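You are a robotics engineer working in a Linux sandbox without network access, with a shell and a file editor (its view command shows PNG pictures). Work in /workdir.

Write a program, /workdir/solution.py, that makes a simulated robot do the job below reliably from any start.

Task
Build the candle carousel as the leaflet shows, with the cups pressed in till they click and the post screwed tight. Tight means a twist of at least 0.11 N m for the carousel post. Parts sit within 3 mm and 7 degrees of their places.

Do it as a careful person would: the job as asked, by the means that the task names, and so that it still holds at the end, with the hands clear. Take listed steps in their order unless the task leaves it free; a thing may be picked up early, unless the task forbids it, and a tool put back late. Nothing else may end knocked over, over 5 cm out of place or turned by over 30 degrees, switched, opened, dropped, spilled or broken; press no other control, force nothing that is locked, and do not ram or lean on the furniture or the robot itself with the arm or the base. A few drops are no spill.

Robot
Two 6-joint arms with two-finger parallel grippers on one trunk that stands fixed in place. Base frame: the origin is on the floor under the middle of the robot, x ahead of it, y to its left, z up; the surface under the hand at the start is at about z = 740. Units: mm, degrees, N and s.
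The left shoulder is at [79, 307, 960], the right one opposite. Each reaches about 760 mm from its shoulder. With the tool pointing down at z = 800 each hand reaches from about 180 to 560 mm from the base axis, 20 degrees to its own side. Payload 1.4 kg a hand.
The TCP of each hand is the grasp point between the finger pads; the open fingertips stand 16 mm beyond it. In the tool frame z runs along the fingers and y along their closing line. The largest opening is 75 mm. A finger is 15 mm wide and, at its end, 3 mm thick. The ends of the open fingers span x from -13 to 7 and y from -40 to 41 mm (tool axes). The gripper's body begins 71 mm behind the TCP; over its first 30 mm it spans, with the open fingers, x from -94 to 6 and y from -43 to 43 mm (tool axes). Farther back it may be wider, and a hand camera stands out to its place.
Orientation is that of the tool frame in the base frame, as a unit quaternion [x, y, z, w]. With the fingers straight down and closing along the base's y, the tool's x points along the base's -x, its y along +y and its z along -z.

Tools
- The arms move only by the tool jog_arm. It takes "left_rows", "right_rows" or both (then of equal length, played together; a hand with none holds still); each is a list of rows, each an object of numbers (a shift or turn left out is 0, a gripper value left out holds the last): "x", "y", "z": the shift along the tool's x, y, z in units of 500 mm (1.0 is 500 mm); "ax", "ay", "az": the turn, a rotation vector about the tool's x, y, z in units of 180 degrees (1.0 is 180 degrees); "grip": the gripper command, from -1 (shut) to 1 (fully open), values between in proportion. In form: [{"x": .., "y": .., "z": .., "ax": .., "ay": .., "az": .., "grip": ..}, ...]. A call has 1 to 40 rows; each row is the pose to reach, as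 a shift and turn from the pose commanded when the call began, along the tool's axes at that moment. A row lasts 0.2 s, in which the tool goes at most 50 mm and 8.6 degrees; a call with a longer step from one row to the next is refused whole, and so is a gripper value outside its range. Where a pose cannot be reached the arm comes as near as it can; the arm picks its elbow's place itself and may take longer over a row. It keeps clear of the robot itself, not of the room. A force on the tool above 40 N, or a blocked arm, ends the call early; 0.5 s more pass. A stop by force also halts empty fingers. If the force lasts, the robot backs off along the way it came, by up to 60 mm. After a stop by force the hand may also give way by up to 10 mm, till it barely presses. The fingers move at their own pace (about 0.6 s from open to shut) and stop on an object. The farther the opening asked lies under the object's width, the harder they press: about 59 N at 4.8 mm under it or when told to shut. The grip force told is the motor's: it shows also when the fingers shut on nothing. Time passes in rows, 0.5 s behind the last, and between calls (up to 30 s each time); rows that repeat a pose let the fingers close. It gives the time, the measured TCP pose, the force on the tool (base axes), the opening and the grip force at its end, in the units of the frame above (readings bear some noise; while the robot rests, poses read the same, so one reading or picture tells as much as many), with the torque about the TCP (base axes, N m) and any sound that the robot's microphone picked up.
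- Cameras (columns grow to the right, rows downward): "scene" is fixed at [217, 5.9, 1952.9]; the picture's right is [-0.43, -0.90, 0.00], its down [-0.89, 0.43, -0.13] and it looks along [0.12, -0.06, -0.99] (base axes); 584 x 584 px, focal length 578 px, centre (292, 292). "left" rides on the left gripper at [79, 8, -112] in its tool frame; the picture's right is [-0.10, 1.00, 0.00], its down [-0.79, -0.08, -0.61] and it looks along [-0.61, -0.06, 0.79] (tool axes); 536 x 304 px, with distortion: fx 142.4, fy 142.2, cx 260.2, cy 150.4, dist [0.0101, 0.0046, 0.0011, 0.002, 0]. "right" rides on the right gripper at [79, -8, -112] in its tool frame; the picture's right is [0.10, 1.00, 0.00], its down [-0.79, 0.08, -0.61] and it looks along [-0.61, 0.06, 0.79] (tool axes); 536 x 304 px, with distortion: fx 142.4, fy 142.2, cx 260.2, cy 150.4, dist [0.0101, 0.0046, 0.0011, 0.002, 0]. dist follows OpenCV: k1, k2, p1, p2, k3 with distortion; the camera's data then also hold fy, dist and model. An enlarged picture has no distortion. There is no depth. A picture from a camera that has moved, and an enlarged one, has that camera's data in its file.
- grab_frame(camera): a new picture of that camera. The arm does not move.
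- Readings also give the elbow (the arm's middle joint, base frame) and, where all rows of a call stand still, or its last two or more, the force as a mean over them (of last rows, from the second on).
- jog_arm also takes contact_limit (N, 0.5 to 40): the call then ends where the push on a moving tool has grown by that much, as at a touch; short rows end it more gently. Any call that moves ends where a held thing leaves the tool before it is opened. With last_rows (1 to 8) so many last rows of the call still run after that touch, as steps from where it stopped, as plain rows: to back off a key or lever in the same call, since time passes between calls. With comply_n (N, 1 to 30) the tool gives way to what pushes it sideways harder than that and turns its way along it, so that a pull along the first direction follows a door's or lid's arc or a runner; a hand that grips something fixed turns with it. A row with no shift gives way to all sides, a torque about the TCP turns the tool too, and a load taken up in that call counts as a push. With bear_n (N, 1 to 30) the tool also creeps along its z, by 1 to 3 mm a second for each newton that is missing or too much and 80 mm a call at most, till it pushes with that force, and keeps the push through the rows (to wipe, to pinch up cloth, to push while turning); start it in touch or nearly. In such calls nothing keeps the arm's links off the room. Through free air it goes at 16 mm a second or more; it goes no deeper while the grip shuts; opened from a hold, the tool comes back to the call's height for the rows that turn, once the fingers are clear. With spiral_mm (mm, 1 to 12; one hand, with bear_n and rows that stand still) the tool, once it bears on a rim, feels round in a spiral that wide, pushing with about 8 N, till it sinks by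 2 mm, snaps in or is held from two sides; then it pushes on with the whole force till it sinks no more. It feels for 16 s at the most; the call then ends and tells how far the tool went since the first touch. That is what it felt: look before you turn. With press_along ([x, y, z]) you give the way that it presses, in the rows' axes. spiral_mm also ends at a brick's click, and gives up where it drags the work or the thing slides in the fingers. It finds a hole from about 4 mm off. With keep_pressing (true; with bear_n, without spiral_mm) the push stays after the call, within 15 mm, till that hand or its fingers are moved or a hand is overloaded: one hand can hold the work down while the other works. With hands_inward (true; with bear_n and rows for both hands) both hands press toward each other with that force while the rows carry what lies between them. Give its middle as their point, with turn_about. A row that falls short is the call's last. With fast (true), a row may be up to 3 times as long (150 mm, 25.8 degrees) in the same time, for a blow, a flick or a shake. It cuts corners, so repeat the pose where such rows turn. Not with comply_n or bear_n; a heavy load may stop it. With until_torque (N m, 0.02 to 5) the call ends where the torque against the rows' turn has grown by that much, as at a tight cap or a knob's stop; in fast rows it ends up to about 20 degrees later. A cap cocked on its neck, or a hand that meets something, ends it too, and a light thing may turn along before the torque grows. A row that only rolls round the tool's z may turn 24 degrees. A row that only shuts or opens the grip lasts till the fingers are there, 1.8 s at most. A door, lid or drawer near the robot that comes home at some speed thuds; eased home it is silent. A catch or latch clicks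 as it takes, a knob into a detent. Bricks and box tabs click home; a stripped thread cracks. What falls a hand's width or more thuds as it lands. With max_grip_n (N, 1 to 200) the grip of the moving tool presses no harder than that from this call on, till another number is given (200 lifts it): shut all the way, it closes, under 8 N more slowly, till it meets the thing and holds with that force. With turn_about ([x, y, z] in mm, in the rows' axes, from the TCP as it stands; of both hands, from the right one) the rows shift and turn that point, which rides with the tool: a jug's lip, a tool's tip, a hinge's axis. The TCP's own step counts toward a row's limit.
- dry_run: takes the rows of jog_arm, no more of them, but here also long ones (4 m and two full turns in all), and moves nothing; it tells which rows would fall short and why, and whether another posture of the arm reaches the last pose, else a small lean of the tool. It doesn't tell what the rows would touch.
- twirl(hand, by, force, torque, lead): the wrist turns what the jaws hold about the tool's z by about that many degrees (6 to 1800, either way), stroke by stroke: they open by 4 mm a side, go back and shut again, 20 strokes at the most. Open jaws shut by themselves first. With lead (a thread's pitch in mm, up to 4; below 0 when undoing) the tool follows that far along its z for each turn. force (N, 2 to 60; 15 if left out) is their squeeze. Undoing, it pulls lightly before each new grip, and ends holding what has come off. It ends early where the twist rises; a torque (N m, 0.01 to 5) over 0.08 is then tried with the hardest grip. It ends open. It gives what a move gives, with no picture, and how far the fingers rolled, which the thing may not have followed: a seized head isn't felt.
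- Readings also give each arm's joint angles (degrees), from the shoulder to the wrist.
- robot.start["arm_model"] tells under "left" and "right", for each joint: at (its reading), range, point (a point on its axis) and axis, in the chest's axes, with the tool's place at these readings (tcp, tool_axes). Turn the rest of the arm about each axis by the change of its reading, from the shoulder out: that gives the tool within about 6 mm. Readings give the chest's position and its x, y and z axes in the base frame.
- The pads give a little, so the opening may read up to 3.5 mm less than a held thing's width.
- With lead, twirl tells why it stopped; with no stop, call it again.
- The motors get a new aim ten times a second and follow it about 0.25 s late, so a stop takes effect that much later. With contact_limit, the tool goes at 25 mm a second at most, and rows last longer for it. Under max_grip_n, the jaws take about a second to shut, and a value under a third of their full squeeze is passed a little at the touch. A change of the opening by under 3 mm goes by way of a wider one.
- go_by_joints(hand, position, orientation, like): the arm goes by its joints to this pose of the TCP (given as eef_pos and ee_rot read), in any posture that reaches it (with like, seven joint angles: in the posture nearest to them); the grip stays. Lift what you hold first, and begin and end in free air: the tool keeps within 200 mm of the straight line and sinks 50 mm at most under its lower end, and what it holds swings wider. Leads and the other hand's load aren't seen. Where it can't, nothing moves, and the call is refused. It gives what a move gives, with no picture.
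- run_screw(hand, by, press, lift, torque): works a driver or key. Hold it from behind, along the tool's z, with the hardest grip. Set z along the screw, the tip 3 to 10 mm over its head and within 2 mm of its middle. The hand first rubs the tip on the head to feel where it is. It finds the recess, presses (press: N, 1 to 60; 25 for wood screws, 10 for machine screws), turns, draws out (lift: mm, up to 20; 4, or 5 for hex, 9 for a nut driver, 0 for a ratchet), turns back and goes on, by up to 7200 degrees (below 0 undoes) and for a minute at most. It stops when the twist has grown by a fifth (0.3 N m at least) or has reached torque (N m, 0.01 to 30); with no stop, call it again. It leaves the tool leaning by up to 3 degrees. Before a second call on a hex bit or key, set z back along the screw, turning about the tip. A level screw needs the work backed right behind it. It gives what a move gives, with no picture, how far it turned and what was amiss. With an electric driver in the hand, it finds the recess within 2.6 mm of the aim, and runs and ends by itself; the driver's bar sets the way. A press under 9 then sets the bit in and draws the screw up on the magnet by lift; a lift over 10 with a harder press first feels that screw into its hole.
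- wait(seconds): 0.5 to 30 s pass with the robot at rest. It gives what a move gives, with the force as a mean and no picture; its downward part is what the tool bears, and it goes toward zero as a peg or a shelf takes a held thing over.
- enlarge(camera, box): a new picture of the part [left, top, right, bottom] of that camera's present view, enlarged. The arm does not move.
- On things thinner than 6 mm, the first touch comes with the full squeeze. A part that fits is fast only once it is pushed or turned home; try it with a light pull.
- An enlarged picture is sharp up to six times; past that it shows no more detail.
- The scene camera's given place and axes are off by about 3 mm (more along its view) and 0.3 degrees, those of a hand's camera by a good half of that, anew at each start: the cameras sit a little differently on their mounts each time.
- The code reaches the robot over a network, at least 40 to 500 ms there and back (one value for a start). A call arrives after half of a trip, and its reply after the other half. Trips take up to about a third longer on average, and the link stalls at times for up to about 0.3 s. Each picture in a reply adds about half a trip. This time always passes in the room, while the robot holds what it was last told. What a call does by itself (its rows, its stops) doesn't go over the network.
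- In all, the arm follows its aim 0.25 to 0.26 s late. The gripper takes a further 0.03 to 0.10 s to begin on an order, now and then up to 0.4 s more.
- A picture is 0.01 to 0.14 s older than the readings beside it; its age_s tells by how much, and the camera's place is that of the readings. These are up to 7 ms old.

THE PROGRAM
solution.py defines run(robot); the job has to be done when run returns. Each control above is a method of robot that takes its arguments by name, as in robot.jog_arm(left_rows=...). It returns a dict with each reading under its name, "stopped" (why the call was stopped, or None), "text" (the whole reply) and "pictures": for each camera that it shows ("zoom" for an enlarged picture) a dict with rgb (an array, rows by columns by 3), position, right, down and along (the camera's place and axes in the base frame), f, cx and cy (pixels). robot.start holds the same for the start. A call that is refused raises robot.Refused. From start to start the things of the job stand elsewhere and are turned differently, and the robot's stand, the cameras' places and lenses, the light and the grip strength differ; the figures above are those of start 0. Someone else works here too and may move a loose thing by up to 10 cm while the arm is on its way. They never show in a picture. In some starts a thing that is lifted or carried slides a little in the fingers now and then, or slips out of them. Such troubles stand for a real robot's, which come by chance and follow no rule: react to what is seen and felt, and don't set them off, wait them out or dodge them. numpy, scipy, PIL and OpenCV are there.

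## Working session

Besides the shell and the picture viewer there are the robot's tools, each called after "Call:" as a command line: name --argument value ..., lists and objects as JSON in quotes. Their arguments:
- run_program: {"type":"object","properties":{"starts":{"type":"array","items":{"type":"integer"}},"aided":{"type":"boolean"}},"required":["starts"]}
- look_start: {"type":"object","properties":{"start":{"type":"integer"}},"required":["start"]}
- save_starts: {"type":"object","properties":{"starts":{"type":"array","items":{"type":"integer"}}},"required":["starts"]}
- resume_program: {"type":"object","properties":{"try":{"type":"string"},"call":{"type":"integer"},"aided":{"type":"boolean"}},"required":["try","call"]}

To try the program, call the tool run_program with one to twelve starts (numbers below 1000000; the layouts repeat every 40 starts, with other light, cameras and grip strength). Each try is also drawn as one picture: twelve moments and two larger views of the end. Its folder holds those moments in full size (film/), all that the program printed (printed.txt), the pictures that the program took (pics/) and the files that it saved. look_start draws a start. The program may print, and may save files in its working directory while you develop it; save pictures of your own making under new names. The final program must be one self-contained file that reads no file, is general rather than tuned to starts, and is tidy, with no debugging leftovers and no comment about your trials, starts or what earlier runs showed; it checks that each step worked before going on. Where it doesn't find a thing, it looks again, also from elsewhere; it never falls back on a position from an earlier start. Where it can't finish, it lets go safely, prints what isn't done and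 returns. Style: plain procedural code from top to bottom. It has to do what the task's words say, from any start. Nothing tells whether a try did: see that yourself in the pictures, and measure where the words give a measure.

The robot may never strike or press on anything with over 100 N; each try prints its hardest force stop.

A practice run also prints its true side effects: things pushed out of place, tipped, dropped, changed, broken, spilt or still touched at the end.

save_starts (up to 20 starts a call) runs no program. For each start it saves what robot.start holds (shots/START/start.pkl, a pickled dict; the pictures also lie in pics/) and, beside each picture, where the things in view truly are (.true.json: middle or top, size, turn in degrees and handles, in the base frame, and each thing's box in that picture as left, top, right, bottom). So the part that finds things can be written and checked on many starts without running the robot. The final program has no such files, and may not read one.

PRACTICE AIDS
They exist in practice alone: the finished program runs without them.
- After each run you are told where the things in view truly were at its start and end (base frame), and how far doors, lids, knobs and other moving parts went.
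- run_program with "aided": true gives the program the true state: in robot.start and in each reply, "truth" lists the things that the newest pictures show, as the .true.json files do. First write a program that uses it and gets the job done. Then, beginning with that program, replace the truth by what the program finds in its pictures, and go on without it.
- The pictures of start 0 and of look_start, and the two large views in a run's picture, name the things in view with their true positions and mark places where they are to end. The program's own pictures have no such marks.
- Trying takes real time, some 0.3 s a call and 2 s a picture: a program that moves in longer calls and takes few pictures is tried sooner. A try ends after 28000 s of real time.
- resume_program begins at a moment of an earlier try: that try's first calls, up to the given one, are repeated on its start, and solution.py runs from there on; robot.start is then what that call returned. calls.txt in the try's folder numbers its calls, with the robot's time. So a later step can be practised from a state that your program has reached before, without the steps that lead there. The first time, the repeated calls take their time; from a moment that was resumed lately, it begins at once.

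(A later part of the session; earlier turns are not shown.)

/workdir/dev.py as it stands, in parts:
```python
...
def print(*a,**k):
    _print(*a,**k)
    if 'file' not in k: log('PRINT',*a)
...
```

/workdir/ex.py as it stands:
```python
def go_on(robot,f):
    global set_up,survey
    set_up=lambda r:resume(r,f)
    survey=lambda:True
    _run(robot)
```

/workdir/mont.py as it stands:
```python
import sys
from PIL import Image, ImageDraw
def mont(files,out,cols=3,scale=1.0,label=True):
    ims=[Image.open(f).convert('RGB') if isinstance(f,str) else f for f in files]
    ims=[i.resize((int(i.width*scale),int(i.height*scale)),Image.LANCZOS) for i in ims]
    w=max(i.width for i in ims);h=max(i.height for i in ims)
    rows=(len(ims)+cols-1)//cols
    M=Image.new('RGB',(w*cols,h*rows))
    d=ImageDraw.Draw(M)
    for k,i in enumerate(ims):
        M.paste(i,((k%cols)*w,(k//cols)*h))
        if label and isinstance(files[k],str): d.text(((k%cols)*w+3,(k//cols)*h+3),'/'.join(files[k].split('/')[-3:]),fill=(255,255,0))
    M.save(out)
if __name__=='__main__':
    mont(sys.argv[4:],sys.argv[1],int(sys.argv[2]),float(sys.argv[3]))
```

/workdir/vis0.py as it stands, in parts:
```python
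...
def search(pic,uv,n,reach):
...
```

```bash
cd /workdir && python mont.py /tmp/m.png 3 1 runs/033_start1/ov/01{10,15,22,47,58}_*.png runs/033_start5/ov/0120_*.png; for s in 0 1 2 3 8 9 17; do echo $s $(grep -E "plan post" runs/033_start$s/dev.txt | cut -d' ' -f4,5,22-) $(grep -E "pushed post" runs/033_start$s/dev.txt | cut -d' ' -f6) first stroke $(grep -m1 " stroke " runs/033_start$s/dev.txt | awk '{print $NF}') n $(grep -c " stroke " runs/033_start$s/dev.txt); done
```

```text
0 left 7 20 -0.4 first stroke 7.0 n 9
1 left 1 40 5.3 4.4 5.0 4.2 5.4 3.5 first stroke n 0
2 left 21 30 6.7 6.6 6.7 6.1 -0.7 first stroke 4.0 n 10
3 left 1 40 5.3 4.5 -0.9 first stroke 3.9 n 14
8 left 7 20 0.1 first stroke 4.0 n 14
9 left 6 10 0.7 first stroke 4.1 n 11
17 left 6 10 1.5 first stroke 3.9 n 10
```

View /tmp/m.png

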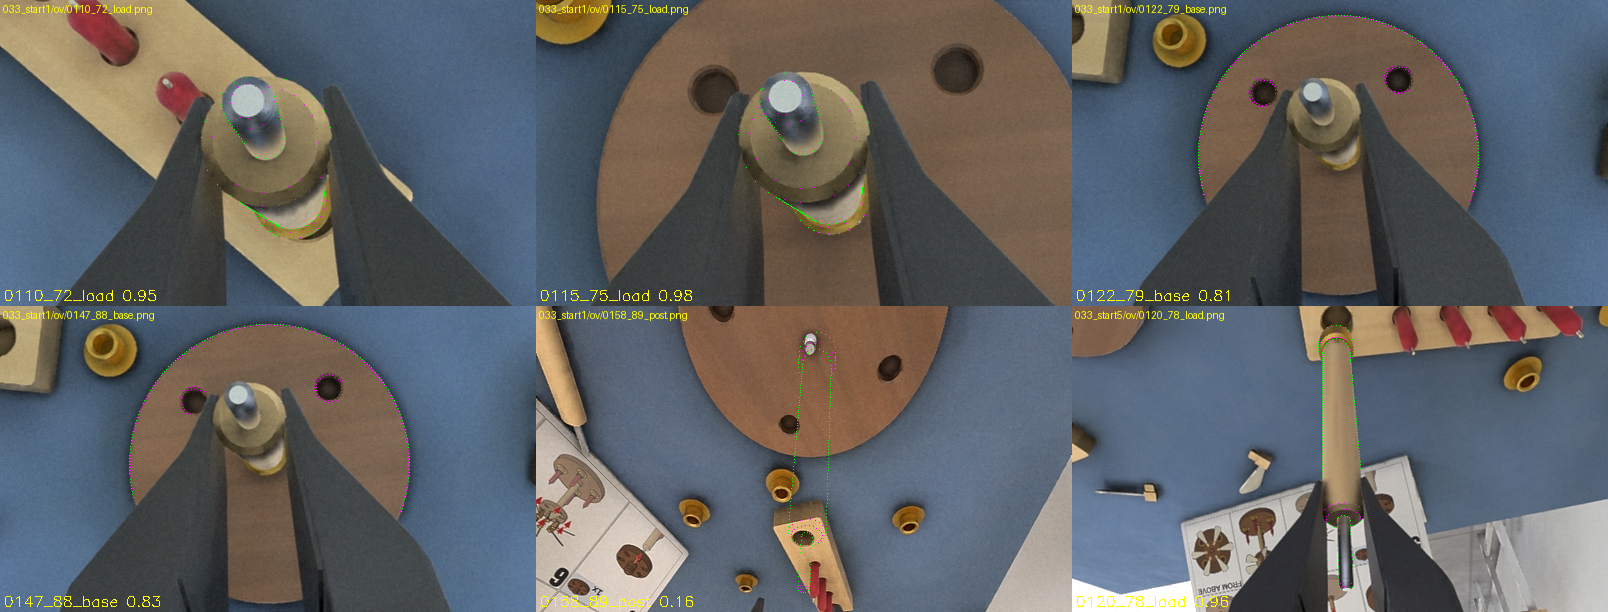

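```bash
cd /workdir && sed -n '/^\[323\] table/,/^\[375\]/p' runs/033_start17/dev.txt | grep -vE "CHECKP|load" | cut -c1-140 | head -42; echo ...; sed -n '/^\[1180\]/,/^\[1238\]/p' runs/033_start17/dev.txt | cut -c1-140 | head -0; awk -F'[][]' '$2>=1195 && $2<=1238' runs/033_start17/dev.txt | cut -c1-140 | tail -32
```

```text
[323] table cost 99.0 onward 4.0 [420. 160. 752.] 0.0 0.0
[326] see base q 0.81 at [375.9 498.8 761.8] [114.4  -0.7   0.4] d [2.7 0.9 0.3] rot 0.7
[329] see base q 0.66 at [377.1 497.4 761.9] [112.4  -0.5   0.5] d [ 1.2 -1.4  0.1] rot 2.0
[331] see base q 0.74 at [376.6 498.2 762.1] [113.3  -0.7   0.4] d [-0.4  0.8  0.2] rot 1.0
[333] see base q 0.68 at [376.9 497.7 761.9] [112.6  -0.5   0.4] d [ 0.3 -0.6 -0.2] rot 0.7
[335] see base q 0.70 at [376.1 498.8 762. ] [112.7  -0.5   0.5] d [-0.8  1.1  0.1] rot 0.1
[338] pushed cup 14 height 4.1 clicks 0 [-0.5, -0.3, 14.3]
[339] pushed cup 25.2 height 0.0 clicks 0 [-1.2, -0.5, 24.1]
[343] see base q 0.77 at [376.2 499.1 762. ] [113.8  -0.5   0.5] d [ 0.1  0.3 -0. ] rot 1.1
[344] see cup q 0.30 at [399.9 439.5 767.7] [38.8 -0.   0. ] d [-1.4 -2.6  0.3] rot 0.7
[344] sits cup q 0.30 [ 1.84 -2.3   0.28] tilt 0.7
[346] see base q 0.88 at [373.8 497.4 761.4] [113.9  -0.1   0.2] d [-2.3 -1.7 -0.5] rot 0.5
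[347] see cup q 0.47 at [395.2 436.7 767. ] [38.6 -0.  -0. ] d [-3.8 -3.8 -0.3] rot 0.3
[347] sits cup q 0.47 [ 1.95 -4.98 -0.3 ] tilt 0.2
[349] see base q 0.97 at [375.7 495.7 760. ] [113.5  -0.1   0.1] d [ 1.9 -1.7 -1.4] rot 0.3
[350] see cup q 0.38 at [397.1 435.3 765.9] [38.5  0.   0. ] d [-3.4 -3.4 -0.1] rot 0.1
[350] sits cup q 0.38 [ 1.75 -4.52 -0.08] tilt 0.1
[352] see base q 0.91 at [375.4 499.3 761.2] [113.9  -0.3   0.7] d [-0.3  3.6  1.1] rot 0.7
[353] see cup q 0.30 at [399.1 442.  768.6] [39. -0.  0.] d [-1.6 -0.4  1.7] rot 0.7
[353] sits cup q 0.30 [-0.26 -1.66  1.67] tilt 0.7
[353] TROUBLE the cup does not sit well
[356] recognise cup pic 356 [401. 442. 769.] q 0.52 (array([398.5, 441.3, 764.3]), array([ 178.,  -10., -172.])) t855
[358] recognise cup pic 358 [401. 442. 769.] q 0.85 (array([400.5, 438.7, 773.1]), array([-128.,   24.,    4.])) t863
[358] plan cup left 4 pick 5 onward 6 finish 6 best pick 3 best finish 4 turn 0.0 tilts 15 10
[361] see cup q 0.76 at [400.7 440.7 771.9] [-127.6   24.5    3.9] d [-0.3  1.5  0.6] rot 0.8
[364] see cup q 0.75 at [400.7 440.8 771.4] [-127.6   24.6    4. ] d [-0.1  0.1 -0.5] rot 0.1
[370] seat costs [10.  9.]
[373] see base q 0.88 at [372.7 496.6 762. ] [113.6  -0.2   0.3] d [-2.7 -2.6  0.8] rot 0.6
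[375] see base q 0.91 at [372.9 497.6 761.5] [114.   -0.1   0.2] d [ 0.2  1.  -0.5] rot 0.5
...
[1196] recognise hub pic 1196 [539. 164. 945.] q 0.66 (array([539.4, 166. , 944.5]), array([44., -0.,  0.])) t3857
[1198] recognise vane pic 1198 [476. 181. 942.] q 0.98 (array([473.6, 175.9, 943.5]), array([168.,   4.,  -0.])) t3861
[1200] recognise vane pic 1200 [601. 146. 942.] q 0.23 (array([637.1, 155.8, 945.4]), array([-154.,    9.,   -7.])) t3864
[1202] recognise vane pic 1202 [601. 146. 942.] q 0.37 (array([599.3, 125.9, 939.4]), array([-144.,   10.,    3.])) t3868
[1204] recognise vane pic 1204 [601. 146. 942.] q 0.00  t3873
[1206] recognise vane pic 1206 [601. 146. 942.] q 0.29 (array([544.9,  52.4, 943. ]), array([-127.,    5.,   -3.])) t3883
[1225] recognise vane pic 1212 [186. 406. 755.] q 0.35 (array([146. , 447. , 752.1]), array([-3., -4., 82.])) t3943
[1225] recognise vane pic 1221 [ 192. -299.  755.] q 0.11 (array([ 145.9, -281.9,  753.4]), array([-38.,   8., 145.])) t3944
[1225] recognise vane pic 1219 [ 202. -261.  755.] q 0.28 (array([ 212.2, -229.1,  765.6]), array([-3.,  7., 17.])) t3945
[1225] recognise vane pic 1222 [ 194. -252.  755.] q 0.15 (array([ 214.8, -276.8,  746.7]), array([-96.,  -3., -77.])) t3946
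[1225] recognise vane pic 1209 [207. 297. 755.] q 0.23 (array([171.9, 278.9, 750.6]), array([-4., 13.,  7.])) t3947
[1225] recognise vane pic 1208 [205. 247. 755.] q 0.21 (array([171.6, 273.7, 748.7]), array([  7.,  -1., -77.])) t3947
[1225] recognise vane pic 1218 [ 204. -305.  755.] q 0.38 (array([ 238.3, -327.2,  754. ]), array([-101.,   -7.,  -69.])) t3948
[1225] recognise vane pic 1211 [979. 380. 755.] q 0.60 (array([993.3, 418.9, 749.6]), array([-156.,   17.,   11.])) t3949
[1225] recognise vane pic 1211 [656. 184. 755.] q 0.60 (array([670. , 158.9, 753.2]), array([ 97.,  11., 139.])) t3950
[1225] recognise vane pic 1211 [256. 416. 755.] q 0.56 (array([222.6, 447.6, 754.5]), array([  1.,  22., -67.])) t3951
[1225] recognise vane pic 1212 [954. 588. 755.] q 0.44 (array([967.4, 578.5, 746.5]), array([ 93., -19., -91.])) t3951
[1225] recognise vane pic 1212 [646. 219. 755.] q 0.58 (array([656.3, 195. , 749.9]), array([ 77.,  -5., -77.])) t3952
[1225] recognise vane pic 1225 [ 946. -180.  755.] q 0.58 (array([ 986. , -129.7,  752.5]), array([135.,  14., -72.])) t3953
[1225] recognise vane pic 1211 [478. 237. 755.] q 0.53 (array([458. , 263.9, 750.9]), array([66., 11., 11.])) t3955
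[1225] recognise vane pic 1212 [481. 240. 755.] q 0.55 (array([460.2, 268.6, 750.8]), array([66., 11., 12.])) t3956
[1225] TROUBLE the left camera cannot be brought to look there
[1226] CHECKPOINT hub t 2435 real 3977
[1229] recognise vane pic 1229 [492. 118. 942.] q 0.98 (array([495. , 114.6, 943.6]), array([-132.,    4.,   -0.])) t3986
[1231] recognise vane pic 1231 [522. 227. 943.] q 1.00 (array([517.4, 227.5, 943.4]), array([109.,   4.,  -0.])) t3988
[1233] recognise vane pic 1233 [585. 209. 942.] q 0.18 (array([610.7, 223.3, 948. ]), array([-144.,    7.,   -1.])) t3991
[1235] recognise vane pic 1235 [585. 209. 942.] q 0.99 (array([580.4, 213.3, 943.8]), array([49.,  4.,  0.])) t3994
[1237] recognise vane pic 1237 [555. 101. 942.] q 0.80 (array([559.3, 101.9, 943.8]), array([-72.,   4.,   0.])) t3998
[1237] TROUBLE the left camera cannot be brought to look there
[1238] CHECKPOINT hub t 2457 real 4000
[1238] TROUBLE the left camera cannot be brought to look there
```

```bash
cd /workdir && for s in 0 2 3 8 9 17; do echo == $s; grep -E "pushed (vane|hub|candle)" runs/033_start$s/dev.txt | awk '{printf "%s%s:%s ", substr($3,1,1),($4>6?"!":""),$6} END{print ""}'; grep -E "sits (vane|hub)" runs/033_start$s/dev.txt | head -8 | cut -c1-70 | paste - - ; done; echo; grep -h " load " runs/033_start*/dev.txt | python3 -c "
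import sys,re,numpy as np
from collections import defaultdict
D=defaultdict(list)
for l in sys.stdin:
    m=re.search(r'load (\w+) q ([\d.]+) first ([\d.]+) change \[(.*?)\] w ([\d.]+)',l)
    D[m[1]].append([float(m[2])]+[abs(float(x)) for x in m[4].split()])
np.set_printoptions(precision=1,suppress=True)
for k,v in D.items(): v=np.array(v);print(k,len(v),'minq',v[:,0].min(),'p90',np.percentile(v[:,1:],90,axis=0),'max',v[:,1:].max(0))"
```

```text
== 0
c:-0.7 c:-2.5 c:-2.1 c:-2.0 h:-1.5 v:-1.8 v:-0.4 v:6.8 v!:6.7 v:7.0 v!:6.7 v:7.6 v!:7.4 v:6.7 v!:6.9 v:8.9 v!:8.9 v:-0.8 
[576] sits hub q 0.82 [-0.66  0.02 -1.36] tilt 0.4	[603] sits vane q 1.00 [ 0.74  0.31 -0.06] tilt 5.2
[632] sits vane q 1.00 [ 0.3  -0.29  0.39] tilt 6.2	[761] sits vane q 0.94 [ 0.74  0.76 -0.15] tilt 5.6
== 2
c:0.1 c:-4.5 c:-2.2 c:-1.1 
== 3
c:-5.1 c:-2.1 c:-0.8 c:-0.8 h:-2.2 v:9.0 v!:8.1 v:8.9 v!:8.0 v:-1.2 v:-1.1 v:-0.7 v:-0.9 v:-0.2 v:7.7 v!:7.6 v:-0.3 
[625] sits hub q 0.85 [ 1.31 -1.03 -0.73] tilt 0.4	[680] sits vane q 0.96 [ 0.86  0.47 -0.14] tilt 5.6
[748] sits vane q 1.00 [0.49 0.1  0.39] tilt 5.3	[800] sits vane q 1.00 [ 0.5  -0.16  0.75] tilt 4.8
[887] sits vane q 0.93 [0.7  1.02 0.13] tilt 5.3	[958] sits vane q 0.94 [0.33 0.09 0.25] tilt 3.0
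[1025] sits vane q 0.98 [ 0.43 -0.42  0.41] tilt 3.2	[1029] sits vane q 0.98 [0.66 0.84 0.44] tilt 4.1
== 8
c:-1.1 c:-1.0 c:-1.4 c:0.6 h:-1.8 v:-1.0 
[627] sits hub q 0.88 [ 0.38 -0.83 -1.13] tilt 0.3	[685] sits vane q 1.00 [ 0.11  0.16 -0.49] tilt 4.0
== 9
c:-2.7 c:-2.2 c:-2.4 c:-2.8 h:-2.0 v:-1.0 v:-0.2 v:8.0 v!:7.3 v:7.6 v!:6.9 v:-1.1 v:0.2 v:0.0 v:7.3 v!:6.4 v:-0.8 
[599] sits hub q 0.83 [ 0.23  0.55 -1.41] tilt 0.1	[648] sits vane q 1.00 [ 0.23  0.01 -0.17] tilt 3.7
[697] sits vane q 0.99 [ 0.72  0.38 -0.37] tilt 5.4	[773] sits vane q 0.94 [ 0.39  0.32 -0.27] tilt 5.1
[816] sits vane q 0.95 [0.65 0.03 0.38] tilt 4.5	[857] sits vane q 0.92 [0.48 0.12 0.28] tilt 2.7
[935] sits vane q 0.97 [0.44 0.27 0.2 ] tilt 4.5	[939] sits vane q 1.00 [ 0.4  -0.86  0.98] tilt 4.0
== 17
c:-1.1 c:-1.3 c:-0.9 c:13.4 c!:13.4 c:-1.4 h:-3.1 v:-1.4 v:-0.4 v:-0.8 v:-0.3 v:-0.5 v:-1.5 
[625] sits hub q 0.84 [-0.05 -1.2  -1.44] tilt 0.4	[668] sits vane q 1.00 [ 0.7   0.53 -0.43] tilt 6.0
[772] sits vane q 1.00 [0.69 0.11 0.57] tilt 5.8	[836] sits vane q 1.00 [ 0.54  0.43 -0.02] tilt 4.8
[947] sits vane q 1.00 [ 0.55 -0.3   0.78] tilt 4.1	[1066] sits vane q 1.00 [ 0.57 -0.35  0.93] tilt 4.9
[1163] sits vane q 0.96 [ 0.5  -0.73  0.6 ] tilt 4.3	[1167] sits vane q 1.00 [0.18 2.23 0.58] tilt 4.8

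base 22 minq 0.84 p90 [1.1 0.1 0.8 0.2 0.4 0.3] max [1.9 0.3 2.  0.7 0.8 0.5]
post 27 minq 0.91 p90 [0.5 0.1 1.7 0.4 0.9 0.5] max [2.3 0.2 1.9 0.4 1.6 0.7]
cup 84 minq 0.64 p90 [0.8 0.1 1.1 0.5 0.5 0.2] max [3.4 0.2 2.7 1.  2.2 0.8]
candle 73 minq 0.87 p90 [2.1 0.2 2.  0.3 0.9 0.2] max [4.9 0.4 4.7 0.6 2.8 0.3]
hub 28 minq 0.8 p90 [0.8 0.  1.2 0.1 0.2 0.2] max [2.7 0.1 1.9 1.1 0.5 0.5]
vane 116 minq 0.86 p90 [1.3 0.4 0.9 1.  1.8 0.7] max [2.4 1.1 4.5 3.2 8.5 2.4]
```

```bash
cd /workdir; ls; wc -l src/*.py; cat build.sh
```

```text
__pycache__
build.sh
bund.py
dev.py
e1.py
e10.py
e11.py
e1b.py
e2.py
e20.py
e3.py
e4.py
e5.py
e6.py
e7.py
e8.py
e9.py
ed.py
ex.py
lib0.py
mont.py
off.py
old
pics
plot.py
runs
shape.py
shots
sm.sh
solution.py
src
start0
tr.py
v
vis0.py
x1.py
x2.py
x3.py
  132 src/1_geometry.py
  153 src/2_models.py
  270 src/3_vision.py
  286 src/4_arm.py
  273 src/5_survey.py
  261 src/6_plan.py
  344 src/7_hands.py
  156 src/8_job.py
 1875 total
#!/bin/bash
# build.sh [dev [experiment.py]]
cd /workdir
if [ "$1" = dev ]; then cat src/[0-9]*.py dev.py ${2:+ex.py $2} > solution.py; else cat src/[0-9]*.py | grep -v "# DEV$" > solution.py; fi
python -m py_compile solution.py && wc -l solution.py
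```

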